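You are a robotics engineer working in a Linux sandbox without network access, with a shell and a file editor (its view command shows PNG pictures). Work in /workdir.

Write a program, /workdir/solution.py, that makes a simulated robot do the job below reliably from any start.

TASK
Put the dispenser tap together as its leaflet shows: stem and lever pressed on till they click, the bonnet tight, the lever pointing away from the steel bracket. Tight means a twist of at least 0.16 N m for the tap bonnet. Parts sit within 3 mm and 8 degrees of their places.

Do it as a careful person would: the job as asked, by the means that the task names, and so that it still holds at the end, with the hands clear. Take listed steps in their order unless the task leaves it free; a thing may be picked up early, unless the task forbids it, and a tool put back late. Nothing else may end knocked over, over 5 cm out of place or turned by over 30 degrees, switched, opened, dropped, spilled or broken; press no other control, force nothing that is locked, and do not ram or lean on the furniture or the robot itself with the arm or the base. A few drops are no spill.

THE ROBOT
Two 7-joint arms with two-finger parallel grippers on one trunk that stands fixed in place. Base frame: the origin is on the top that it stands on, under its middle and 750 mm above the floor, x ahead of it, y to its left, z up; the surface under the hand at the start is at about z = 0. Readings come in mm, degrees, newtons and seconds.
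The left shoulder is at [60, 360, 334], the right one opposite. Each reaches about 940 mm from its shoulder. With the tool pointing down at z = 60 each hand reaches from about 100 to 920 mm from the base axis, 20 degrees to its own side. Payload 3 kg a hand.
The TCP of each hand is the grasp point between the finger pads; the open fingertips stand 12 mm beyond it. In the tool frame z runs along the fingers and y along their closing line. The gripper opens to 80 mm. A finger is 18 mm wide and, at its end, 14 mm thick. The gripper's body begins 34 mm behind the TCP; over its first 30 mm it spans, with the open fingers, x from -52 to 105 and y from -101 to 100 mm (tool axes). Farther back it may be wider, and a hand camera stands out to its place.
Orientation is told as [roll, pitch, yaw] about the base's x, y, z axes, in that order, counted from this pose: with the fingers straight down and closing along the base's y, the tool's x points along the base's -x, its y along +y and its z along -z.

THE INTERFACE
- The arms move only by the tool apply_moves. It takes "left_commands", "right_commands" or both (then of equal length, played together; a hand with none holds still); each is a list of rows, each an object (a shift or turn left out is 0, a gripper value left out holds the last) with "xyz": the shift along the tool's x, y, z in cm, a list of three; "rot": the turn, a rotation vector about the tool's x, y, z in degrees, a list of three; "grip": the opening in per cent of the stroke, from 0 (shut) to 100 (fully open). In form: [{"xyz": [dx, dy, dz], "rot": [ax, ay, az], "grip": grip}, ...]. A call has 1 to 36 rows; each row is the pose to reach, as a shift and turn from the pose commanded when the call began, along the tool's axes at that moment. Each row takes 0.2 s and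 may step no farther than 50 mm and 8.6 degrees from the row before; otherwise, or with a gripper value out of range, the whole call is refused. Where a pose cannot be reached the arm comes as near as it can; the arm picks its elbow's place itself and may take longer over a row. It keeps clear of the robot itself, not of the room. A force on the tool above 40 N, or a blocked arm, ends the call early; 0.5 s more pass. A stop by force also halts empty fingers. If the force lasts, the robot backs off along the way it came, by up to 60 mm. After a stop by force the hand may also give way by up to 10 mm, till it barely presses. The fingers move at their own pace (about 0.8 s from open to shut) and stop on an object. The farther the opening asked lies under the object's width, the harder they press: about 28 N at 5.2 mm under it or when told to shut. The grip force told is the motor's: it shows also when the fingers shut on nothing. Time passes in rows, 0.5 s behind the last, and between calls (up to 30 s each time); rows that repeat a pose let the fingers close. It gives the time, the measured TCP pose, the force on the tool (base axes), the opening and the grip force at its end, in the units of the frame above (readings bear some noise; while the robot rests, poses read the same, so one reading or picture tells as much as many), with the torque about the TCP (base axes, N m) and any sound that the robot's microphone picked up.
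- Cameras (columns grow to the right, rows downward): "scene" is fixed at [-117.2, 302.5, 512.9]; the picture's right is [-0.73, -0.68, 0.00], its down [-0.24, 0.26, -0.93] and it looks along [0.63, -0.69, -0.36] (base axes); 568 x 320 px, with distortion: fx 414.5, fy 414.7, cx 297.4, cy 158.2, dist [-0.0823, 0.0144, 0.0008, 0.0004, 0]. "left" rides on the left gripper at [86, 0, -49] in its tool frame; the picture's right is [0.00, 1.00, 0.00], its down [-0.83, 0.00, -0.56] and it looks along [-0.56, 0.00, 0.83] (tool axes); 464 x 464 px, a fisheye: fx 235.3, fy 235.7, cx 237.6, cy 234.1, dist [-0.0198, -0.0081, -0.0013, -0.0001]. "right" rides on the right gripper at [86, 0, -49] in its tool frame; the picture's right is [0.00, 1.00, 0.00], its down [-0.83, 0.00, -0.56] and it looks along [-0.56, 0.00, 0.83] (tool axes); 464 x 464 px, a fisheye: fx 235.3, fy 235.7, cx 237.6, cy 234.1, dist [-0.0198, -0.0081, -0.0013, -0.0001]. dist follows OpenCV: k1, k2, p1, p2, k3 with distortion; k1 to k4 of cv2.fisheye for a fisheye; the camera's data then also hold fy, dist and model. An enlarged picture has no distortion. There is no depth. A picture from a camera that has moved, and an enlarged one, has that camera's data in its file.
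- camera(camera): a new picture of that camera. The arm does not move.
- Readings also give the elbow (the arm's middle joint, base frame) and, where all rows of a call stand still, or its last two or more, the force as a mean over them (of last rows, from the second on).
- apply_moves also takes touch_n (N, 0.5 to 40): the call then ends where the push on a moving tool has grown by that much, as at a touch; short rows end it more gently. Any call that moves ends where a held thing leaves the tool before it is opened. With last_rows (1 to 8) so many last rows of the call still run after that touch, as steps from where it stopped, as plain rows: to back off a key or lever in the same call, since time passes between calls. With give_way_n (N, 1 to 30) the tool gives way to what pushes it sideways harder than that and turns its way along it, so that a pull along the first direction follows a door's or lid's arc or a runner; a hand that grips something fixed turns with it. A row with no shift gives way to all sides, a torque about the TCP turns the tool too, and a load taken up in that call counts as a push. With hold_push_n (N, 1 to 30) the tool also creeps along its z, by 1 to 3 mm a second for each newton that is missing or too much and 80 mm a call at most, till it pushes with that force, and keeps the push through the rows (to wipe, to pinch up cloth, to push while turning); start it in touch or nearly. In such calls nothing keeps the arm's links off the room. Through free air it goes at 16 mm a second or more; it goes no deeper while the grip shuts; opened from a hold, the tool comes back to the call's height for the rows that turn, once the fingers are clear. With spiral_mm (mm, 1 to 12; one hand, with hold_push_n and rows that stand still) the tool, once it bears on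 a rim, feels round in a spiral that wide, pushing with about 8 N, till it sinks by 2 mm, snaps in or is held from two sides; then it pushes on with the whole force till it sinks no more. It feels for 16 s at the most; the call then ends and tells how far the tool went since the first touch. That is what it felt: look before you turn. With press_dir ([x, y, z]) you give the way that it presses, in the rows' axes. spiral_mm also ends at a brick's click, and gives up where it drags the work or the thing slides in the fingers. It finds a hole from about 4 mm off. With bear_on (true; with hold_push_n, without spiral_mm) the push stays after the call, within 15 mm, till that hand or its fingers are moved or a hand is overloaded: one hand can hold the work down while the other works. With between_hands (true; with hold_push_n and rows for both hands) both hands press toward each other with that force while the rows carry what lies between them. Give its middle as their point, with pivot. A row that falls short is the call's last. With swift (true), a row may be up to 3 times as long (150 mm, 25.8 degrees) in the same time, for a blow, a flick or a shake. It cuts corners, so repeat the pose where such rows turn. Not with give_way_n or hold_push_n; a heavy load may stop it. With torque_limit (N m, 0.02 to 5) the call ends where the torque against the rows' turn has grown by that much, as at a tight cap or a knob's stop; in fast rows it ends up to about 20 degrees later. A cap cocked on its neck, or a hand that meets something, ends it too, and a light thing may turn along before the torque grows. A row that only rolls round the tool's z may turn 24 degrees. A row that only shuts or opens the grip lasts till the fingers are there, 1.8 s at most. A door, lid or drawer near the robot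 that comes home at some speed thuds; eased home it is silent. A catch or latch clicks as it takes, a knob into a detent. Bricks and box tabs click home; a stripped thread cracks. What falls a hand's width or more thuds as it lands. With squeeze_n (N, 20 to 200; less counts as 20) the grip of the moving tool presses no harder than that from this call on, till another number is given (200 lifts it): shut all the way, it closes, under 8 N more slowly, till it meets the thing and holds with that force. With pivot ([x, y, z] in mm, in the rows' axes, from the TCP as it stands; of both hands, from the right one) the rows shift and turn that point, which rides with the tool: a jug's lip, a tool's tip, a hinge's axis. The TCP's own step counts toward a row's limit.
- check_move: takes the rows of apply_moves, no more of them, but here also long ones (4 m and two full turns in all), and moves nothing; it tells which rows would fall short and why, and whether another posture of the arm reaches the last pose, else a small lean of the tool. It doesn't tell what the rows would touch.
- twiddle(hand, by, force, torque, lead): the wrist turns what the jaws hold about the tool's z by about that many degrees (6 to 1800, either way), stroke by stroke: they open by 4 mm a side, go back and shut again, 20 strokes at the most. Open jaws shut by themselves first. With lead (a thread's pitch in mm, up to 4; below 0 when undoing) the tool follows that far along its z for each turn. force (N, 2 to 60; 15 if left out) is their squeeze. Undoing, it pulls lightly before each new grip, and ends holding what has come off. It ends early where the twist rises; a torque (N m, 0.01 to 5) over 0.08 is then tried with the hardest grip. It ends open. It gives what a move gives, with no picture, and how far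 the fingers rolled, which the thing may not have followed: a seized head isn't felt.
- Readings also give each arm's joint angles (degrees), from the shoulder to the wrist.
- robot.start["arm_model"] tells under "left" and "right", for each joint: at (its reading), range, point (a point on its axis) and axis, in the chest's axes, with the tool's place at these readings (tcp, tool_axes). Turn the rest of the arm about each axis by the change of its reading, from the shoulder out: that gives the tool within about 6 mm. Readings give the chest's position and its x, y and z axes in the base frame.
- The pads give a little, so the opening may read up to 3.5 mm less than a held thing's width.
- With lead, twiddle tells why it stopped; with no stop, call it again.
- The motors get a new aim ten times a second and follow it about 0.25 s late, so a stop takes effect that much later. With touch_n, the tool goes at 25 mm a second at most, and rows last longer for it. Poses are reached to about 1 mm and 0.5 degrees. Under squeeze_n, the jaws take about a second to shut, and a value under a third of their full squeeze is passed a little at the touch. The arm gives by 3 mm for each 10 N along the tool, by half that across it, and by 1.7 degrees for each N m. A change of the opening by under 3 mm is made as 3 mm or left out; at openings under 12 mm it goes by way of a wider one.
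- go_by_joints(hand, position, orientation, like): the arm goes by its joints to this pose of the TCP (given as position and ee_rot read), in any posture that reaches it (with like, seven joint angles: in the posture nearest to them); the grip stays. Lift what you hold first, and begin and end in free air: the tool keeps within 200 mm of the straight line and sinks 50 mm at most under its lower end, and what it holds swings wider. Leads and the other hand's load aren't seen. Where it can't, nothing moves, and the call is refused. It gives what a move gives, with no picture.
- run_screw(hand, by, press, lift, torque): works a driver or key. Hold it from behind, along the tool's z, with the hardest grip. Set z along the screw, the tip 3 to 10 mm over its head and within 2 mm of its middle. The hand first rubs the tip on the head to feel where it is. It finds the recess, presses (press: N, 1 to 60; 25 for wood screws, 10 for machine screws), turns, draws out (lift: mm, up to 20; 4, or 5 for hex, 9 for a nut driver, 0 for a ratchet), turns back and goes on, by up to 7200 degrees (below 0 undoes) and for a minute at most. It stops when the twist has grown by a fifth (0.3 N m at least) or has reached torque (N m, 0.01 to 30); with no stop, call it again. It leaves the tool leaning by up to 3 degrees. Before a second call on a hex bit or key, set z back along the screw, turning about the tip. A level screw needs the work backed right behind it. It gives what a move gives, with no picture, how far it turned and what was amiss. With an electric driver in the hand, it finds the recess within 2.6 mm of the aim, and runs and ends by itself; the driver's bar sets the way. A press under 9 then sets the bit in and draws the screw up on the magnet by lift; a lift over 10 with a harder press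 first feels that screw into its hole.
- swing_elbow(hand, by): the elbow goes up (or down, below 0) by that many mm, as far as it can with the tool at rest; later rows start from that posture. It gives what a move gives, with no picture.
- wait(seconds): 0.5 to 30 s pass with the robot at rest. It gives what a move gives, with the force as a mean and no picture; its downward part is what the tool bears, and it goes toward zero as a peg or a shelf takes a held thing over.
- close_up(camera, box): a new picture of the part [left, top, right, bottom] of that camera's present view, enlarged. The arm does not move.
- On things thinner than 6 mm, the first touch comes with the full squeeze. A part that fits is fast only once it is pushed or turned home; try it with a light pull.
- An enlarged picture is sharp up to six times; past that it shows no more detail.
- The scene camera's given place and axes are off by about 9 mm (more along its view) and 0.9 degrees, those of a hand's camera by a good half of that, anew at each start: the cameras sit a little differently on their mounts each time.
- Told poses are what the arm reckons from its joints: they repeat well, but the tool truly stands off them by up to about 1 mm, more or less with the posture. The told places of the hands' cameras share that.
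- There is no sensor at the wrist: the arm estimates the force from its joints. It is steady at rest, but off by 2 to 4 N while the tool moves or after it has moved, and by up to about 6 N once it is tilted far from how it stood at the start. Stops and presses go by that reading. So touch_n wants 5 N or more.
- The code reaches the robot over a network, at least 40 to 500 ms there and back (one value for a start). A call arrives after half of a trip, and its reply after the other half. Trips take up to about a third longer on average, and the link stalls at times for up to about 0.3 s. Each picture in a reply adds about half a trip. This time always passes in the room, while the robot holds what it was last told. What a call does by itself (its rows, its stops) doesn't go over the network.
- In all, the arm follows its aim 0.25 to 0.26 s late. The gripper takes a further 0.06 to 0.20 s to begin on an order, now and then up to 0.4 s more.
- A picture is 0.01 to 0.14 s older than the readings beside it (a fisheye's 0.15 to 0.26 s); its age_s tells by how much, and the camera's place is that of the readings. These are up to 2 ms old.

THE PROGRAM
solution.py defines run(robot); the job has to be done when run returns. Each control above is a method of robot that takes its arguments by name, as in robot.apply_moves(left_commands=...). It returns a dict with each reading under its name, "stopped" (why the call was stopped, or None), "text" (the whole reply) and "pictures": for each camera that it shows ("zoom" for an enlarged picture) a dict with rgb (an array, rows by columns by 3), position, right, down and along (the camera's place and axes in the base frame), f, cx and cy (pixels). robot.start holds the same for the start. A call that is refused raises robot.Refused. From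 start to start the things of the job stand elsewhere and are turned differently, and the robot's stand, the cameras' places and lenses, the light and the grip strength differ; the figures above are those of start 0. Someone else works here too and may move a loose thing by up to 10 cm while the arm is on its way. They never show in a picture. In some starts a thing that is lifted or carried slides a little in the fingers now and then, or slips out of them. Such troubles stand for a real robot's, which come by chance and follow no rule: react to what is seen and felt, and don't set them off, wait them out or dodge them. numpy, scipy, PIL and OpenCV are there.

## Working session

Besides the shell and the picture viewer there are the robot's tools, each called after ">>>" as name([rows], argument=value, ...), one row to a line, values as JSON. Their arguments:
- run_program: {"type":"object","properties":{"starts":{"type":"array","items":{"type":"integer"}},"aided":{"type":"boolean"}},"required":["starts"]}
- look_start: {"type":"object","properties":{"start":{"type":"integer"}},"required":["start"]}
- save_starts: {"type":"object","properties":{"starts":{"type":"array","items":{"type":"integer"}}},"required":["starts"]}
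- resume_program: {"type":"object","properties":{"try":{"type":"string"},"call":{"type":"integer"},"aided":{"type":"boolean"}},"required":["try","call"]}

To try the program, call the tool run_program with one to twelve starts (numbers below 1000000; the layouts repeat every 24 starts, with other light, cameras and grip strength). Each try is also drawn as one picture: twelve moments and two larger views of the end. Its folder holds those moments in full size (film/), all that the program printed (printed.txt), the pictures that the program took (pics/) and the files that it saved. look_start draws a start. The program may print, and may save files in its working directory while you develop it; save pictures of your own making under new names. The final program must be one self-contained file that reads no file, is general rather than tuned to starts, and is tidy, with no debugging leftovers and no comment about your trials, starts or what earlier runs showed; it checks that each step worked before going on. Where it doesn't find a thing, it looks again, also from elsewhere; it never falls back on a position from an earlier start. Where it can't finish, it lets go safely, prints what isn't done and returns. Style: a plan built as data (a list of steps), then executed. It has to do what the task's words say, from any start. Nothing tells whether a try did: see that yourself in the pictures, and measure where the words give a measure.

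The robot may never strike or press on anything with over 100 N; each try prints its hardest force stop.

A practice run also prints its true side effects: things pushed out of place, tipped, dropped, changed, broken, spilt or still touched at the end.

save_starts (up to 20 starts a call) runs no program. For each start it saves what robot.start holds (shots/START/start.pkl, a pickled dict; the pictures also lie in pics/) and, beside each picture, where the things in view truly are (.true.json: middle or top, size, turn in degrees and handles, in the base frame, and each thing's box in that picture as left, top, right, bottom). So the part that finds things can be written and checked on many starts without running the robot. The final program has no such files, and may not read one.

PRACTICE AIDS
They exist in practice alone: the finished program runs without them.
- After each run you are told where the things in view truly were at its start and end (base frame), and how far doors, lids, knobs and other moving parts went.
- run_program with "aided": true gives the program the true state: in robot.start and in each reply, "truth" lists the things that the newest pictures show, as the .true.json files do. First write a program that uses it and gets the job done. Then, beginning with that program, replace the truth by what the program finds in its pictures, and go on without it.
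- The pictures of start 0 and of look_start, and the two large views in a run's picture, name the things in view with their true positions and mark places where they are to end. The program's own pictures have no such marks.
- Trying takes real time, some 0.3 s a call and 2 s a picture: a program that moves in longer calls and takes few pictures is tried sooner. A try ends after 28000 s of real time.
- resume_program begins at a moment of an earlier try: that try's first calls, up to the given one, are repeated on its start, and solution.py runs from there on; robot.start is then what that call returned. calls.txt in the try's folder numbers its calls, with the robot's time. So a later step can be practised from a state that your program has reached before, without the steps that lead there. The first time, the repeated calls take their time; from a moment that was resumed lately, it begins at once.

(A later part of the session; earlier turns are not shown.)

>>> run_program(starts=[140,141,142,143,144,145,146,147,148,149,150,151], aided=false)

```text
start 140: the program ran to its end; ended at 576 s after 411 calls; force stops 0; side effects: none; picture: runs/045_start140/film.png
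truly, at the start (base frame, mm): seal cup middle [437.0, -226.0, 10.0], turned 168.0 degrees; tap spring middle [416.0, -273.0, 6.0], turned 120.0 degrees; valve stem middle [430.0, -485.0, 6.0], turned -165.0 degrees; tap bonnet middle [245.0, -405.0, 10.0], turned 95.0 degrees; blue tap lever middle [343.0, -507.0, 6.0], turned -135.0 degrees; mill spindle middle [403.0, 5.0, 68.0], turned -90.0 degrees; dispenser tap leaflet middle [604.0, -220.0, 133.0], turned -100.0 degrees; tap parts board middle [348.0, -395.0, 13.0], turned -90.0 degrees; domed nut middle [346.0, 2.0, 23.0], turned -90.0 degrees; spring collar middle [403.0, 59.0, 18.0], turned -90.0 degrees; thumb nut middle [346.0, 56.0, 21.0], turned -90.0 degrees; crank knob middle [290.0, 30.0, 29.0], turned -90.0 degrees; mill spring middle [403.0, 113.0, 20.0], turned -90.0 degrees; thumb nut middle [346.0, 109.0, 21.0], turned -90.0 degrees; mill parts board middle [348.0, 85.0, 11.0], turned -90.0 degrees; grind ring middle [406.0, 167.0, 21.0], turned -90.0 degrees
truly, at the end (base frame, mm): seal cup middle [338.0, -215.0, 56.0], turned 162.0 degrees; tap spring middle [337.0, -215.0, 74.0], turned 68.0 degrees; valve stem middle [338.0, -215.0, 77.0], turned -50.0 degrees; tap bonnet middle [338.0, -215.0, 73.0], turned -122.0 degrees; blue tap lever middle [322.0, -215.0, 93.0], turned -90.0 degrees; tap parts board middle [348.0, -388.0, 13.0], turned -90.0 degrees; dispenser tap leaflet middle [604.0, -220.0, 133.0], turned -100.0 degrees; hand mill leaflet middle [642.0, 330.0, 133.0], turned -90.0 degrees; mill spindle middle [403.0, 5.0, 68.0], turned -90.0 degrees; domed nut middle [346.0, 2.0, 23.0], turned -90.0 degrees; crank knob middle [290.0, 30.0, 29.0], turned -90.0 degrees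; mill case middle [333.0, 300.0, 69.0], turned -90.0 degrees; grind ring middle [406.0, 167.0, 21.0], turned -90.0 degrees; mill spring middle [403.0, 113.0, 20.0], turned -90.0 degrees; thumb nut middle [346.0, 56.0, 21.0], turned -90.0 degrees; cone burr middle [342.0, 165.0, 23.0], turned -90.0 degrees
The tap is assembled.

start 141: the program ran to its end; ended at 690 s after 526 calls; force stops 0; side effects: none; picture: runs/045_start141/film.png
truly, at the start (base frame, mm): seal cup middle [198.0, -214.0, 10.0], turned -80.0 degrees; tap spring middle [447.0, -208.0, 6.0], turned -158.0 degrees; valve stem middle [450.0, -426.0, 6.0], turned 15.0 degrees; tap bonnet middle [368.0, -336.0, 24.0], turned -136.0 degrees; blue tap lever middle [308.0, -268.0, 6.0], turned 54.0 degrees; dispenser tap leaflet middle [594.0, -285.0, 133.0], turned -84.0 degrees; mill spindle middle [403.0, 5.0, 68.0], turned -90.0 degrees; tap parts board middle [352.0, -394.0, 13.0], turned -89.0 degrees; spring collar middle [403.0, 59.0, 18.0], turned -90.0 degrees; domed nut middle [346.0, 2.0, 23.0], turned -90.0 degrees; thumb nut middle [346.0, 56.0, 21.0], turned -90.0 degrees; mill spring middle [403.0, 113.0, 20.0], turned -90.0 degrees; crank knob middle [290.0, 30.0, 29.0], turned -90.0 degrees; mill parts board middle [348.0, 85.0, 11.0], turned -90.0 degrees; thumb nut middle [346.0, 109.0, 21.0], turned -90.0 degrees; grind ring middle [406.0, 167.0, 21.0], turned -90.0 degrees
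truly, at the end (base frame, mm): tap spring middle [340.0, -214.0, 74.0], turned 50.0 degrees; valve stem middle [339.0, -215.0, 77.0], turned -68.0 degrees; tap bonnet middle [338.0, -215.0, 73.0], turned -75.0 degrees; blue tap lever middle [323.0, -215.0, 93.0], turned -90.0 degrees; dispenser tap leaflet middle [594.0, -285.0, 133.0], turned -84.0 degrees; tap parts board middle [352.0, -394.0, 13.0], turned -89.0 degrees; hand mill leaflet middle [642.0, 330.0, 133.0], turned -90.0 degrees; mill spindle middle [403.0, 5.0, 68.0], turned -90.0 degrees; domed nut middle [346.0, 2.0, 23.0], turned -90.0 degrees; crank knob middle [290.0, 30.0, 29.0], turned -90.0 degrees; mill case middle [333.0, 300.0, 69.0], turned -90.0 degrees; grind ring middle [406.0, 167.0, 21.0], turned -90.0 degrees; mill spring middle [403.0, 113.0, 20.0], turned -90.0 degrees; thumb nut middle [346.0, 56.0, 21.0], turned -90.0 degrees; cone burr middle [342.0, 165.0, 23.0], turned -90.0 degrees; spring collar middle [403.0, 59.0, 18.0], turned -90.0 degrees
The tap is assembled.

start 142: the program ran to its end; ended at 629 s after 442 calls; force stops 1, the hardest at 40 N; side effects: none; picture: runs/045_start142/film.png
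truly, at the start (base frame, mm): seal cup middle [425.0, -309.0, 10.0], turned 1.0 degrees; tap spring middle [420.0, -616.0, 6.0], turned 156.0 degrees; valve stem middle [437.0, -502.0, 6.0], turned -36.0 degrees; tap bonnet middle [270.0, -608.0, 10.0], turned -149.0 degrees; blue tap lever middle [327.0, -357.0, 7.0], turned 154.0 degrees; dispenser tap leaflet middle [577.0, -336.0, 133.0], turned -86.0 degrees; tap parts board middle [348.0, -495.0, 13.0], turned -90.0 degrees; mill spindle middle [403.0, -95.0, 68.0], turned -90.0 degrees; mill spring middle [403.0, 13.0, 20.0], turned -90.0 degrees; spring collar middle [403.0, -41.0, 18.0], turned -90.0 degrees; grind ring middle [406.0, 67.0, 21.0], turned -90.0 degrees; hand mill leaflet middle [642.0, 230.0, 133.0], turned -90.0 degrees; thumb nut middle [346.0, -44.0, 21.0], turned -90.0 degrees; thumb nut middle [346.0, 9.0, 21.0], turned -90.0 degrees; domed nut middle [346.0, -98.0, 23.0], turned -90.0 degrees; mill parts board middle [348.0, -15.0, 11.0], turned -90.0 degrees
truly, at the end (base frame, mm): seal cup middle [339.0, -315.0, 56.0], turned -93.0 degrees; tap spring middle [340.0, -314.0, 74.0], turned -39.0 degrees; valve stem middle [339.0, -315.0, 77.0], turned -100.0 degrees; tap bonnet middle [338.0, -315.0, 73.0], turned 173.0 degrees; blue tap lever middle [323.0, -315.0, 93.0], turned -90.0 degrees; mill spindle middle [403.0, -95.0, 68.0], turned -90.0 degrees; domed nut middle [346.0, -98.0, 23.0], turned -90.0 degrees; crank knob middle [290.0, -70.0, 29.0], turned -90.0 degrees; dispenser tap leaflet middle [577.0, -336.0, 133.0], turned -86.0 degrees; hand mill leaflet middle [642.0, 230.0, 133.0], turned -90.0 degrees; thumb nut middle [346.0, -44.0, 21.0], turned -90.0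 degrees; spring collar middle [403.0, -41.0, 18.0], turned -90.0 degrees; mill parts board middle [348.0, -15.0, 11.0], turned -90.0 degrees; thumb nut middle [346.0, 9.0, 21.0], turned -90.0 degrees; mill spring middle [403.0, 13.0, 20.0], turned -90.0 degrees; tap parts board middle [348.0, -495.0, 13.0], turned -90.0 degrees
The tap is assembled.

start 143: the program ran to its end; ended at 850 s after 502 calls; force stops 0; side effects: none; picture: runs/045_start143/film.png
truly, at the start (base frame, mm): seal cup middle [401.0, -511.0, 10.0], turned -46.0 degrees; tap spring middle [402.0, -360.0, 20.0], turned -157.0 degrees; valve stem middle [241.0, -302.0, 6.0], turned -57.0 degrees; tap bonnet middle [258.0, -466.0, 10.0], turned 4.0 degrees; blue tap lever middle [239.0, -414.0, 6.0], turned -96.0 degrees; mill spindle middle [403.0, 5.0, 68.0], turned -90.0 degrees; spring collar middle [403.0, 59.0, 18.0], turned -90.0 degrees; domed nut middle [346.0, 2.0, 23.0], turned -90.0 degrees; thumb nut middle [346.0, 56.0, 21.0], turned -90.0 degrees; mill spring middle [403.0, 113.0, 20.0], turned -90.0 degrees; tap parts board middle [348.0, -395.0, 13.0], turned -90.0 degrees; dispenser tap leaflet middle [542.0, -268.0, 133.0], turned -86.0 degrees; crank knob middle [290.0, 30.0, 29.0], turned -90.0 degrees; thumb nut middle [346.0, 109.0, 21.0], turned -90.0 degrees; mill parts board middle [348.0, 85.0, 11.0], turned -90.0 degrees; grind ring middle [406.0, 167.0, 21.0], turned -90.0 degrees
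truly, at the end (base frame, mm): seal cup middle [339.0, -215.0, 56.0], turned 88.0 degrees; tap spring middle [340.0, -215.0, 74.0], turned 87.0 degrees; valve stem middle [339.0, -215.0, 77.0], turned -80.0 degrees; tap bonnet middle [338.0, -215.0, 73.0], turned 117.0 degrees; blue tap lever middle [323.0, -215.0, 93.0], turned -90.0 degrees; dispenser tap leaflet middle [542.0, -268.0, 133.0], turned -86.0 degrees; tap parts board middle [348.0, -395.0, 13.0], turned -90.0 degrees; hand mill leaflet middle [642.0, 330.0, 133.0], turned -90.0 degrees; mill spindle middle [403.0, 5.0, 68.0], turned -90.0 degrees; domed nut middle [346.0, 2.0, 23.0], turned -90.0 degrees; crank knob middle [290.0, 30.0, 29.0], turned -90.0 degrees; mill case middle [333.0, 300.0, 69.0], turned -90.0 degrees; grind ring middle [406.0, 167.0, 21.0], turned -90.0 degrees; mill spring middle [403.0, 113.0, 20.0], turned -90.0 degrees; thumb nut middle [346.0, 56.0, 21.0], turned -90.0 degrees; cone burr middle [342.0, 165.0, 23.0], turned -90.0 degrees
The tap is assembled.

start 144: the program ran to its end; ended at 653 s after 482 calls; force stops 0; side effects: none; picture: runs/045_start144/film.png
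truly, at the start (base frame, mm): seal cup middle [284.0, -540.0, 10.0], turned 161.0 degrees; tap spring middle [496.0, -467.0, 6.0], turned 37.0 degrees; valve stem middle [385.0, -584.0, 6.0], turned -176.0 degrees; tap bonnet middle [453.0, -408.0, 10.0], turned -152.0 degrees; blue tap lever middle [255.0, -455.0, 20.0], turned 144.0 degrees; mill spindle middle [403.0, -95.0, 68.0], turned -90.0 degrees; spring collar middle [403.0, -41.0, 18.0], turned -90.0 degrees; mill spring middle [403.0, 13.0, 20.0], turned -90.0 degrees; tap parts board middle [256.0, -394.0, 13.0], turned -69.0 degrees; grind ring middle [406.0, 67.0, 21.0], turned -90.0 degrees; dispenser tap leaflet middle [637.0, -391.0, 133.0], turned -89.0 degrees; domed nut middle [346.0, -98.0, 23.0], turned -90.0 degrees; thumb nut middle [346.0, -44.0, 21.0], turned -90.0 degrees; hand mill leaflet middle [642.0, 230.0, 133.0], turned -90.0 degrees; thumb nut middle [346.0, 9.0, 21.0], turned -90.0 degrees; mill parts board middle [348.0, -15.0, 11.0], turned -90.0 degrees
truly, at the end (base frame, mm): seal cup middle [339.0, -315.0, 56.0], turned 70.0 degrees; tap spring middle [340.0, -315.0, 74.0], turned -116.0 degrees; valve stem middle [339.0, -315.0, 77.0], turned -69.0 degrees; tap bonnet middle [338.0, -315.0, 73.0], turned 133.0 degrees; blue tap lever middle [323.0, -315.0, 93.0], turned -90.0 degrees; mill spindle middle [403.0, -95.0, 68.0], turned -90.0 degrees; domed nut middle [346.0, -98.0, 23.0], turned -90.0 degrees; crank knob middle [290.0, -70.0, 29.0], turned -90.0 degrees; hand mill leaflet middle [642.0, 230.0, 133.0], turned -90.0 degrees; tap parts board middle [256.0, -394.0, 13.0], turned -69.0 degrees; thumb nut middle [346.0, -44.0, 21.0], turned -90.0 degrees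; spring collar middle [403.0, -41.0, 18.0], turned -90.0 degrees; mill parts board middle [348.0, -15.0, 11.0], turned -90.0 degrees; thumb nut middle [346.0, 9.0, 21.0], turned -90.0 degrees; mill spring middle [403.0, 13.0, 20.0], turned -90.0 degrees; mill case middle [333.0, 200.0, 69.0], turned -90.0 degrees
While trying to put the seal cup into the body: the seal cup is not where it was
The tap is assembled.

start 145: the program ran to its end; ended at 764 s after 485 calls; force stops 0; side effects: none; picture: runs/045_start145/film.png
truly, at the start (base frame, mm): seal cup middle [273.0, -275.0, 10.0], turned 19.0 degrees; tap spring middle [411.0, -393.0, 6.0], turned 44.0 degrees; valve stem middle [441.0, -287.0, 6.0], turned 8.0 degrees; tap bonnet middle [435.0, -510.0, 10.0], turned -155.0 degrees; blue tap lever middle [353.0, -490.0, 19.0], turned 147.0 degrees; mill spindle middle [403.0, -95.0, 68.0], turned -90.0 degrees; hand mill leaflet middle [642.0, 230.0, 133.0], turned -90.0 degrees; dispenser tap leaflet middle [607.0, -359.0, 133.0], turned -80.0 degrees; mill spring middle [403.0, 13.0, 20.0], turned -90.0 degrees; spring collar middle [403.0, -41.0, 18.0], turned -90.0 degrees; grind ring middle [406.0, 67.0, 21.0], turned -90.0 degrees; thumb nut middle [346.0, 9.0, 21.0], turned -90.0 degrees; thumb nut middle [346.0, -44.0, 21.0], turned -90.0 degrees; tap parts board middle [322.0, -522.0, 13.0], turned -102.0 degrees; cone burr middle [342.0, 65.0, 23.0], turned -90.0 degrees; domed nut middle [346.0, -98.0, 23.0], turned -90.0 degrees
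truly, at the end (base frame, mm): seal cup middle [338.0, -315.0, 56.0], turned -46.0 degrees; tap spring middle [338.0, -315.0, 74.0], turned 67.0 degrees; valve stem middle [338.0, -315.0, 77.0], turned 48.0 degrees; tap bonnet middle [338.0, -315.0, 73.0], turned 123.0 degrees; blue tap lever middle [323.0, -316.0, 93.0], turned -86.0 degrees; mill spindle middle [403.0, -95.0, 68.0], turned -90.0 degrees; domed nut middle [346.0, -98.0, 23.0], turned -90.0 degrees; crank knob middle [290.0, -70.0, 29.0], turned -90.0 degrees; hand mill leaflet middle [642.0, 230.0, 133.0], turned -90.0 degrees; thumb nut middle [346.0, -44.0, 21.0], turned -90.0 degrees; spring collar middle [403.0, -41.0, 18.0], turned -90.0 degrees; dispenser tap leaflet middle [607.0, -359.0, 133.0], turned -80.0 degrees; mill parts board middle [348.0, -15.0, 11.0], turned -90.0 degrees; thumb nut middle [346.0, 9.0, 21.0], turned -90.0 degrees; mill spring middle [403.0, 13.0, 20.0], turned -90.0 degrees; mill case middle [333.0, 200.0, 69.0], turned -90.0 degrees
The tap is assembled.

start 146: the program ran to its end; ended at 1007 s after 634 calls; force stops 0; side effects: none; picture: runs/045_start146/film.png
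truly, at the start (base frame, mm): seal cup middle [403.0, -654.0, 10.0], turned 50.0 degrees; tap spring middle [277.0, -517.0, 20.0], turned -104.0 degrees; valve stem middle [417.0, -605.0, 6.0], turned -13.0 degrees; tap bonnet middle [201.0, -624.0, 10.0], turned 72.0 degrees; blue tap lever middle [377.0, -427.0, 6.0], turned 136.0 degrees; dispenser tap leaflet middle [568.0, -400.0, 133.0], turned -83.0 degrees; tap parts board middle [298.0, -545.0, 13.0], turned -90.0 degrees; mill spindle middle [353.0, -145.0, 68.0], turned -90.0 degrees; spring collar middle [353.0, -91.0, 18.0], turned -90.0 degrees; mill spring middle [353.0, -37.0, 20.0], turned -90.0 degrees; grind ring middle [356.0, 17.0, 21.0], turned -90.0 degrees; hand mill leaflet middle [592.0, 180.0, 133.0], turned -90.0 degrees; thumb nut middle [296.0, -94.0, 21.0], turned -90.0 degrees; thumb nut middle [296.0, -41.0, 21.0], turned -90.0 degrees; domed nut middle [296.0, -148.0, 23.0], turned -90.0 degrees; mill parts board middle [298.0, -65.0, 11.0], turned -90.0 degrees
truly, at the end (base frame, mm): seal cup middle [288.0, -365.0, 56.0], turned -87.0 degrees; tap spring middle [288.0, -365.0, 74.0], turned -88.0 degrees; valve stem middle [288.0, -365.0, 77.0], turned -31.0 degrees; tap bonnet middle [288.0, -365.0, 73.0], turned 92.0 degrees; blue tap lever middle [273.0, -365.0, 93.0], turned -91.0 degrees; mill spindle middle [353.0, -145.0, 68.0], turned -90.0 degrees; domed nut middle [296.0, -148.0, 23.0], turned -90.0 degrees; crank knob middle [240.0, -120.0, 29.0], turned -90.0 degrees; thumb nut middle [296.0, -94.0, 21.0], turned -90.0 degrees; spring collar middle [353.0, -91.0, 18.0], turned -90.0 degrees; hand mill leaflet middle [592.0, 180.0, 133.0], turned -90.0 degrees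; mill parts board middle [298.0, -65.0, 11.0], turned -90.0 degrees; thumb nut middle [296.0, -41.0, 21.0], turned -90.0 degrees; dispenser tap leaflet middle [568.0, -400.0, 133.0], turned -83.0 degrees; mill spring middle [353.0, -37.0, 20.0], turned -90.0 degrees; mill crank middle [238.0, -19.0, 25.0], turned -90.0 degrees
While trying to put the seal cup into the body: the seal cup does not go in
While trying to put the bonnet on the body: the bonnet is not where it was
The tap is assembled.

start 147: the program ran to its end; ended at 679 s after 451 calls; force stops 0; side effects: none; picture: runs/045_start147/film.png
truly, at the start (base frame, mm): seal cup middle [236.0, -573.0, 10.0], turned 128.0 degrees; tap spring middle [455.0, -338.0, 6.0], turned 5.0 degrees; valve stem middle [269.0, -313.0, 6.0], turned -10.0 degrees; tap bonnet middle [454.0, -540.0, 10.0], turned 10.0 degrees; blue tap lever middle [337.0, -576.0, 11.0], turned -151.0 degrees; mill spindle middle [403.0, -95.0, 68.0], turned -90.0 degrees; mill spring middle [403.0, 13.0, 20.0], turned -90.0 degrees; spring collar middle [403.0, -41.0, 18.0], turned -90.0 degrees; grind ring middle [406.0, 67.0, 21.0], turned -90.0 degrees; hand mill leaflet middle [642.0, 230.0, 133.0], turned -90.0 degrees; thumb nut middle [346.0, 9.0, 21.0], turned -90.0 degrees; thumb nut middle [346.0, -44.0, 21.0], turned -90.0 degrees; domed nut middle [346.0, -98.0, 23.0], turned -90.0 degrees; tap parts board middle [348.0, -495.0, 13.0], turned -90.0 degrees; mill parts board middle [348.0, -15.0, 11.0], turned -90.0 degrees; dispenser tap leaflet middle [624.0, -409.0, 133.0], turned -86.0 degrees
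truly, at the end (base frame, mm): tap spring middle [338.0, -314.0, 74.0], turned -10.0 degrees; tap bonnet middle [338.0, -315.0, 73.0], turned -39.0 degrees; blue tap lever middle [323.0, -315.0, 93.0], turned -90.0 degrees; mill spindle middle [403.0, -95.0, 68.0], turned -90.0 degrees; domed nut middle [346.0, -98.0, 23.0], turned -90.0 degrees; crank knob middle [290.0, -70.0, 29.0], turned -90.0 degrees; hand mill leaflet middle [642.0, 230.0, 133.0], turned -90.0 degrees; thumb nut middle [346.0, -44.0, 21.0], turned -90.0 degrees; spring collar middle [403.0, -41.0, 18.0], turned -90.0 degrees; mill parts board middle [348.0, -15.0, 11.0], turned -90.0 degrees; thumb nut middle [346.0, 9.0, 21.0], turned -90.0 degrees; mill spring middle [403.0, 13.0, 20.0], turned -90.0 degrees; tap parts board middle [348.0, -495.0, 13.0], turned -90.0 degrees; mill case middle [333.0, 200.0, 69.0], turned -90.0 degrees; dispenser tap leaflet middle [624.0, -409.0, 133.0], turned -86.0 degrees; mill crank middle [288.0, 31.0, 25.0], turned -90.0 degrees
While trying to put the bonnet on the body: the bonnet is not where it was
The tap is assembled.

start 148: the program ran to its end; ended at 876 s after 561 calls; force stops 0; side effects: none; picture: runs/045_start148/film.png
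truly, at the start (base frame, mm): seal cup middle [462.0, -384.0, 10.0], turned 177.0 degrees; tap spring middle [324.0, -397.0, 20.0], turned -131.0 degrees; valve stem middle [441.0, -309.0, 6.0], turned 139.0 degrees; tap bonnet middle [246.0, -476.0, 10.0], turned -46.0 degrees; blue tap lever middle [349.0, -279.0, 6.0], turned 85.0 degrees; dispenser tap leaflet middle [599.0, -202.0, 133.0], turned -88.0 degrees; tap parts board middle [348.0, -395.0, 13.0], turned -90.0 degrees; mill spindle middle [403.0, 5.0, 68.0], turned -90.0 degrees; spring collar middle [403.0, 59.0, 18.0], turned -90.0 degrees; domed nut middle [346.0, 2.0, 23.0], turned -90.0 degrees; mill spring middle [403.0, 113.0, 20.0], turned -90.0 degrees; thumb nut middle [346.0, 56.0, 21.0], turned -90.0 degrees; thumb nut middle [346.0, 109.0, 21.0], turned -90.0 degrees; crank knob middle [290.0, 30.0, 29.0], turned -90.0 degrees; mill parts board middle [348.0, 85.0, 11.0], turned -90.0 degrees; grind ring middle [406.0, 167.0, 21.0], turned -90.0 degrees
truly, at the end (base frame, mm): seal cup middle [338.0, -215.0, 56.0], turned -148.0 degrees; tap spring middle [338.0, -215.0, 74.0], turned -106.0 degrees; valve stem middle [338.0, -215.0, 77.0], turned -93.0 degrees; tap bonnet middle [338.0, -215.0, 73.0], turned 66.0 degrees; blue tap lever middle [323.0, -215.0, 93.0], turned -90.0 degrees; tap parts board middle [348.0, -395.0, 13.0], turned -90.0 degrees; dispenser tap leaflet middle [599.0, -202.0, 133.0], turned -88.0 degrees; hand mill leaflet middle [642.0, 330.0, 133.0], turned -90.0 degrees; mill spindle middle [403.0, 5.0, 68.0], turned -90.0 degrees; domed nut middle [346.0, 2.0, 23.0], turned -90.0 degrees; crank knob middle [290.0, 30.0, 29.0], turned -90.0 degrees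; mill case middle [333.0, 300.0, 69.0], turned -90.0 degrees; grind ring middle [406.0, 167.0, 21.0], turned -90.0 degrees; mill spring middle [403.0, 113.0, 20.0], turned -90.0 degrees; thumb nut middle [346.0, 56.0, 21.0], turned -90.0 degrees; cone burr middle [342.0, 165.0, 23.0], turned -90.0 degrees
While trying to put the stem into the seal cup: the stem is not in the fingers
While trying to put the spring over the stem: the spring is not where it was
The tap is assembled.

start 149: the program ran to its end; ended at 2128 s after 1110 calls; force stops 1, the hardest at 40 N; side effects: none; picture: runs/045_start149/film.png
truly, at the start (base frame, mm): seal cup middle [221.0, -234.0, 10.0], turned 31.0 degrees; tap spring middle [404.0, -395.0, 20.0], turned -43.0 degrees; valve stem middle [460.0, -273.0, 6.0], turned -112.0 degrees; tap bonnet middle [336.0, -285.0, 10.0], turned 108.0 degrees; blue tap lever middle [253.0, -473.0, 6.0], turned 115.0 degrees; tap parts board middle [348.0, -395.0, 13.0], turned -90.0 degrees; mill spindle middle [403.0, 5.0, 68.0], turned -90.0 degrees; dispenser tap leaflet middle [607.0, -305.0, 133.0], turned -90.0 degrees; spring collar middle [403.0, 59.0, 18.0], turned -90.0 degrees; mill spring middle [403.0, 113.0, 20.0], turned -90.0 degrees; domed nut middle [346.0, 2.0, 23.0], turned -90.0 degrees; thumb nut middle [346.0, 56.0, 21.0], turned -90.0 degrees; grind ring middle [406.0, 167.0, 21.0], turned -90.0 degrees; hand mill leaflet middle [642.0, 330.0, 133.0], turned -90.0 degrees
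truly, at the end (base frame, mm): tap spring middle [340.0, -216.0, 74.0], turned -10.0 degrees; valve stem middle [338.0, -215.0, 77.0], turned -125.0 degrees; tap bonnet middle [338.0, -215.0, 73.0], turned 65.0 degrees; blue tap lever middle [323.0, -215.0, 93.0], turned -90.0 degrees; tap parts board middle [348.0, -395.0, 13.0], turned -90.0 degrees; dispenser tap leaflet middle [607.0, -305.0, 133.0], turned -90.0 degrees; hand mill leaflet middle [642.0, 330.0, 133.0], turned -90.0 degrees; mill spindle middle [403.0, 5.0, 68.0], turned -90.0 degrees; domed nut middle [346.0, 2.0, 23.0], turned -90.0 degrees; crank knob middle [290.0, 30.0, 29.0], turned -90.0 degrees; mill case middle [333.0, 300.0, 69.0], turned -90.0 degrees; grind ring middle [406.0, 167.0, 21.0], turned -90.0 degrees; mill spring middle [403.0, 113.0, 20.0], turned -90.0 degrees; thumb nut middle [346.0, 56.0, 21.0], turned -90.0 degrees; cone burr middle [342.0, 165.0, 23.0], turned -90.0 degrees; spring collar middle [403.0, 59.0, 18.0], turned -90.0 degrees
While trying to put the stem into the seal cup: the stem is not in the fingers
While trying to put the spring over the stem: the spring is not in the fingers
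While trying to put the lever on the stem, pointing away from the bracket: the lever is not in the fingers
While trying to put the lever on the stem, pointing away from the bracket: the lever is not where it was
While trying to put the lever on the stem, pointing away from the bracket: there is no clear way for the arm
While trying to put the lever on the stem, pointing away from the bracket: no good grip on the lever came about
While trying to put the lever on the stem, pointing away from the bracket: no good grip on the lever came about
While trying to put the lever on the stem, pointing away from the bracket: the lever is not in the fingers
While trying to put the lever on the stem, pointing away from the bracket: there is no clear way for the arm
The tap is assembled.

start 150: the program ran to its end; ended at 590 s after 491 calls; force stops 0; side effects: none; picture: runs/045_start150/film.png
truly, at the start (base frame, mm): seal cup middle [428.0, -368.0, 10.0], turned -47.0 degrees; tap spring middle [308.0, -507.0, 6.0], turned -3.0 degrees; valve stem middle [206.0, -550.0, 6.0], turned -94.0 degrees; tap bonnet middle [261.0, -473.0, 10.0], turned -82.0 degrees; blue tap lever middle [364.0, -639.0, 20.0], turned -66.0 degrees; tap parts board middle [387.0, -628.0, 13.0], turned -82.0 degrees; dispenser tap leaflet middle [617.0, -472.0, 133.0], turned -98.0 degrees; grind ring middle [406.0, -33.0, 21.0], turned -90.0 degrees; hand mill leaflet middle [642.0, 130.0, 133.0], turned -90.0 degrees; mill spring middle [403.0, -87.0, 20.0], turned -90.0 degrees; mill spindle middle [403.0, -195.0, 68.0], turned -90.0 degrees; cone burr middle [342.0, -35.0, 23.0], turned -90.0 degrees; spring collar middle [403.0, -141.0, 18.0], turned -90.0 degrees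; thumb nut middle [346.0, -91.0, 21.0], turned -90.0 degrees; mill case middle [333.0, 100.0, 69.0], turned -90.0 degrees; thumb nut middle [346.0, -144.0, 21.0], turned -90.0 degrees
truly, at the end (base frame, mm): seal cup middle [339.0, -415.0, 56.0], turned 90.0 degrees; tap spring middle [339.0, -415.0, 74.0], turned 20.0 degrees; tap bonnet middle [338.0, -415.0, 73.0], turned -43.0 degrees; blue tap lever middle [323.0, -415.0, 93.0], turned -89.0 degrees; mill spindle middle [403.0, -195.0, 68.0], turned -90.0 degrees; domed nut middle [346.0, -198.0, 23.0], turned -90.0 degrees; crank knob middle [290.0, -170.0, 29.0], turned -90.0 degrees; thumb nut middle [346.0, -144.0, 21.0], turned -90.0 degrees; spring collar middle [403.0, -141.0, 18.0], turned -90.0 degrees; thumb nut middle [346.0, -91.0, 21.0], turned -90.0 degrees; mill parts board middle [348.0, -115.0, 11.0], turned -90.0 degrees; mill spring middle [403.0, -87.0, 20.0], turned -90.0 degrees; mill crank middle [288.0, -69.0, 25.0], turned -90.0 degrees; cone burr middle [342.0, -35.0, 23.0], turned -90.0 degrees; hand mill leaflet middle [642.0, 130.0, 133.0], turned -90.0 degrees; grind ring middle [406.0, -33.0, 21.0], turned -90.0 degrees
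The tap is assembled.

start 151: the program ran to its end; ended at 669 s after 479 calls; force stops 0; side effects: none; picture: runs/045_start151/film.png
truly, at the start (base frame, mm): seal cup middle [420.0, -335.0, 10.0], turned 109.0 degrees; tap spring middle [440.0, -430.0, 6.0], turned -51.0 degrees; valve stem middle [337.0, -489.0, 6.0], turned 18.0 degrees; tap bonnet middle [414.0, -283.0, 10.0], turned 1.0 degrees; blue tap lever middle [245.0, -448.0, 6.0], turned -140.0 degrees; mill spindle middle [403.0, 5.0, 68.0], turned -90.0 degrees; tap parts board middle [348.0, -395.0, 13.0], turned -90.0 degrees; spring collar middle [403.0, 59.0, 18.0], turned -90.0 degrees; domed nut middle [346.0, 2.0, 23.0], turned -90.0 degrees; mill spring middle [403.0, 113.0, 20.0], turned -90.0 degrees; thumb nut middle [346.0, 56.0, 21.0], turned -90.0 degrees; dispenser tap leaflet middle [608.0, -225.0, 133.0], turned -100.0 degrees; thumb nut middle [346.0, 109.0, 21.0], turned -90.0 degrees; crank knob middle [290.0, 30.0, 29.0], turned -90.0 degrees; grind ring middle [406.0, 167.0, 21.0], turned -90.0 degrees; mill parts board middle [348.0, 85.0, 11.0], turned -90.0 degrees
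truly, at the end (base frame, mm): seal cup middle [339.0, -215.0, 56.0], turned 131.0 degrees; tap spring middle [338.0, -216.0, 74.0], turned -22.0 degrees; valve stem middle [339.0, -215.0, 77.0], turned -78.0 degrees; tap bonnet middle [338.0, -215.0, 73.0], turned -111.0 degrees; blue tap lever middle [323.0, -215.0, 93.0], turned -89.0 degrees; tap parts board middle [348.0, -395.0, 13.0], turned -90.0 degrees; dispenser tap leaflet middle [608.0, -225.0, 133.0], turned -100.0 degrees; hand mill leaflet middle [642.0, 330.0, 133.0], turned -90.0 degrees; mill spindle middle [403.0, 5.0, 68.0], turned -90.0 degrees; domed nut middle [346.0, 2.0, 23.0], turned -90.0 degrees; crank knob middle [290.0, 30.0, 29.0], turned -90.0 degrees; mill case middle [333.0, 300.0, 69.0], turned -90.0 degrees; grind ring middle [406.0, 167.0, 21.0], turned -90.0 degrees; mill spring middle [403.0, 113.0, 20.0], turned -90.0 degrees; thumb nut middle [346.0, 56.0, 21.0], turned -90.0 degrees; cone burr middle [342.0, 165.0, 23.0], turned -90.0 degrees
The tap is assembled.
```

View /workdir/runs/045_start149/film.png

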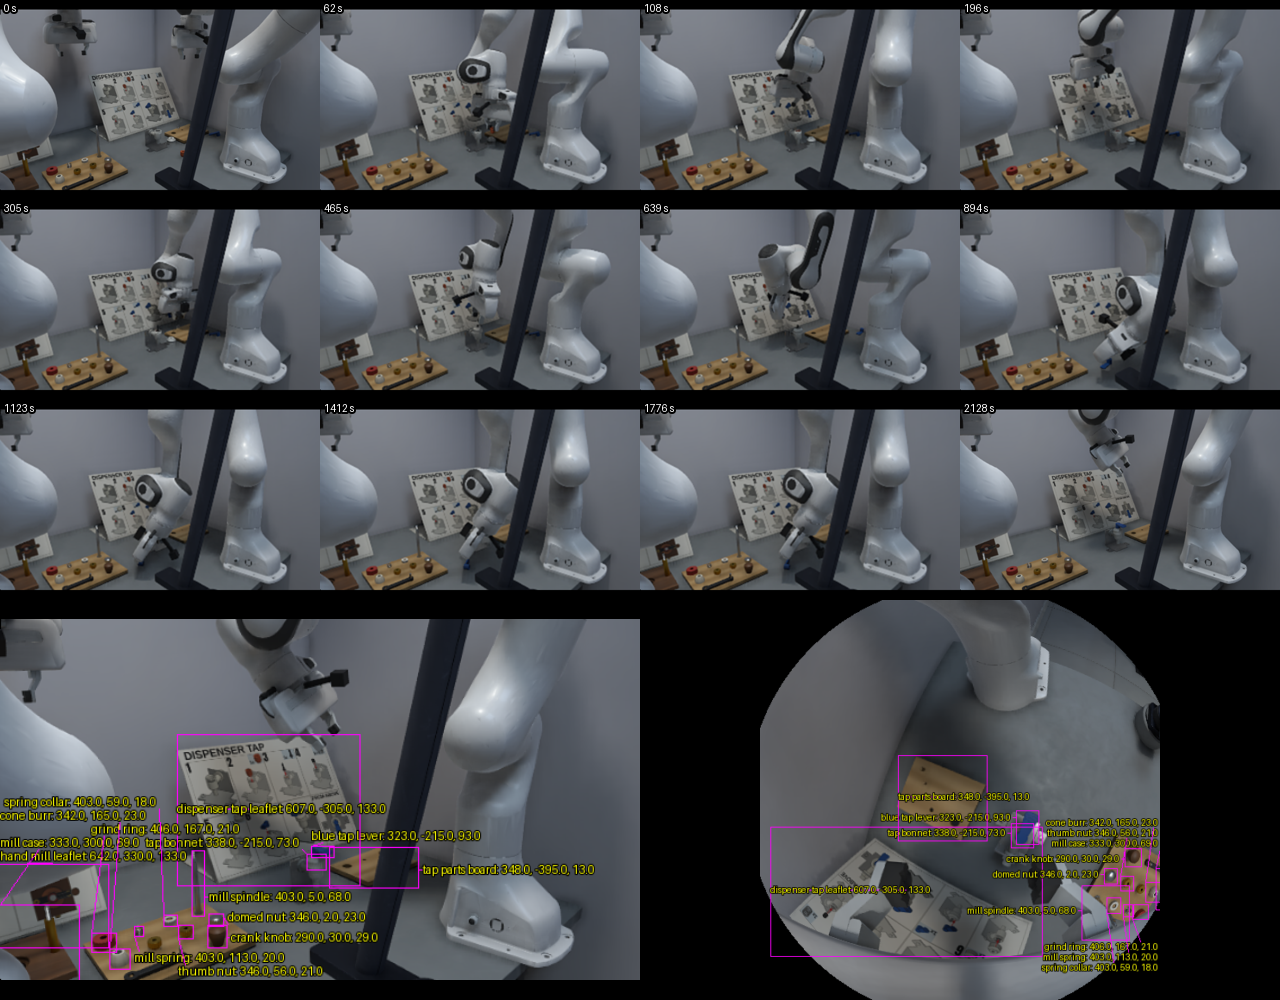

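```bash
cd /workdir && ls runs/045_start149 runs/045_start149/pics | head -20; ls runs/045_start149/pics | wc -l; cat runs/045_start149/printed.txt; awk '{print $4}' runs/045_start149/calls.txt | uniq -c | awk '{printf "%s%s ", substr($2,1,2),$1}' | fold -w 200 | head -20; grep -n " camera" runs/045_start149/calls.txt | tr '\n' ';'
```

```text
runs/045_start149:
calls.txt
film
film.png
pics
printed.txt
solution.py

runs/045_start149/pics:
000_left.json
000_left.png
000_right.json
000_right.png
000_scene.json
000_scene.png
006_zoom.json
006_zoom.png
008_zoom.json
008_zoom.png
011_right.json
524
While trying to put the stem into the seal cup: the stem is not in the fingers
While trying to put the spring over the stem: the spring is not in the fingers
While trying to put the lever on the stem, pointing away from the bracket: the lever is not in the fingers
While trying to put the lever on the stem, pointing away from the bracket: the lever is not where it was
While trying to put the lever on the stem, pointing away from the bracket: there is no clear way for the arm
While trying to put the lever on the stem, pointing away from the bracket: no good grip on the lever came about
While trying to put the lever on the stem, pointing away from the bracket: no good grip on the lever came about
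While trying to put the lever on the stem, pointing away from the bracket: the lever is not in the fingers
While trying to put the lever on the stem, pointing away from the bracket: there is no clear way for the arm
The tap is assembled.
wa1 ap1 go1 ap1 cl1 ap1 cl1 go1 ca1 cl7 go1 ca1 cl7 go1 ca1 cl7 ap1 go6 ap1 cl1 ap1 cl1 ap4 cl1 ap1 go3 ap1 cl1 ap2 cl1 ap12 go1 ap1 cl1 ap1 go4 ap1 cl1 ap1 cl1 ap4 cl1 ap2 go4 ca1 cl6 go2 ca1 cl6 go2
 ca1 cl6 ap1 go2 ap1 cl1 ap1 cl1 ap4 cl1 ap1 go2 ap1 cl1 ap8 go2 ap1 cl1 ap1 cl1 ap4 cl1 ap1 go2 ap1 cl1 go6 ap1 cl1 ap7 go1 ap1 cl1 ap1 cl1 ap4 cl1 ap1 go6 ap1 cl1 ap2 cl1 ap22 go6 ap1 cl1 ap1 go2 ap
1 cl1 ap1 cl1 ap4 cl1 ap3 go4 ca1 cl6 go1 ca1 cl6 go2 ca1 cl6 ap1 go3 ap1 cl1 ap1 cl1 ap4 cl1 ap1 go2 ap1 cl1 ap2 cl1 ap23 go1 ap1 cl1 ap1 go7 ap1 cl1 ap1 cl1 ap4 cl1 ap1 go2 ap1 cl1 ap2 cl1 ap26 go2 
ap1 cl1 ap1 go2 ap102 go1 ap1 cl1 ap1 go7 ap1 cl1 ap1 cl1 ap4 cl1 ap1 go1 ap1 go5 ca1 cl6 go2 ca1 cl6 go2 ca1 cl6 ap1 go4 ap1 cl1 ap1 go5 ca1 cl6 go1 ca1 cl6 go2 ca1 cl6 ap1 go5 ap1 cl1 ap1 cl1 ap4 cl
1 ap1 go5 ap1 cl1 ap7 go1 ap1 cl1 ap1 cl1 ap4 cl1 ap1 go12 ap1 cl1 ap8 go5 ap1 cl1 ap2 go5 ap1 cl1 ap1 cl1 ap4 cl1 ap1 go10 ap1 cl1 ap8 go1 ap1 cl1 ap1 cl1 ap4 cl1 ap1 go1 ap1 cl1 ap8 go1 ap1 cl1 ap1 
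cl1 ap4 cl1 ap1 go1 ap1 cl1 ap7 go1 ap1 cl1 ap1 cl1 ap4 cl1 ap1 go1 ap1 cl1 ap8 go1 ap1 cl1 ap1 cl1 ap4 cl1 ap1 go1 ap1 cl1 ap8 go1 ap1 cl1 ap1 cl1 ap4 cl1 ap1 go1 ap1 cl1 ap7 go1 ap1 cl1 ap1 cl1 ap4 
cl1 ap1 go1 ap1 cl1 ap7 go1 ap1 cl1 ap1 cl1 ap4 cl1 ap1 go1 ap1 cl1 ap7 go1 ap1 cl1 ap1 cl1 ap4 cl1 ap1 go1 ap1 cl1 ap7 go1 ap1 cl1 ap1 cl1 ap4 cl1 ap1 go1 ap1 cl1 ap7 go1 ap1 cl1 ap1 cl1 ap4 cl1 ap1 
go1 ap1 cl1 ap7 go1 ap1 cl1 ap1 cl1 ap5 cl1 ap1 go1 ap1 cl1 ap7 go1 ap1 cl1 ap1 cl1 ap4 cl1 ap1 go1 ap1 cl1 ap7 go1 ap1 cl1 ap1 cl1 ap4 cl1 ap1 go1 ap1 cl1 ap7 go1 ap1 cl1 ap1 cl1 ap4 cl1 ap1 go1 ap1 
go7 ca1 cl6 go2 ca1 cl6 go2 ca1 cl6 ap1 go5 ap1 cl1 ap1 cl1 ap4 cl1 ap1 go2 ap1 cl1 ap8 go1 ap1 cl1 ap1 cl1 ap4 cl1 ap1 go3 ap1 cl1 ap8 go3 ap1 cl1 ap1 go1 ap1 cl1 ap1 cl1 ap4 cl1 ap1 go5 ap1 cl1 go1 
ap1 cl1 ap2 cl1 ap22 go1 ap1 cl1 go2 9:9 10.5 s camera;18:18 12.4 s camera;27:27 15.2 s camera;95:95 113.4 s camera;104:104 117.7 s camera;113:113 121.5 s camera;247:247 324.4 s camera;255:255 326.6 s camera;264:264 330.4 s camera;506:506 642.2 s camera;515:515 646.4 s camera;524:524 650.2 s camera;544:544 706.0 s camera;552:552 708.2 s camera;561:561 712.8 s camera;972:972 1869.0 s camera;981:981 1873.3 s camera;990:990 1877.1 s camera;
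```

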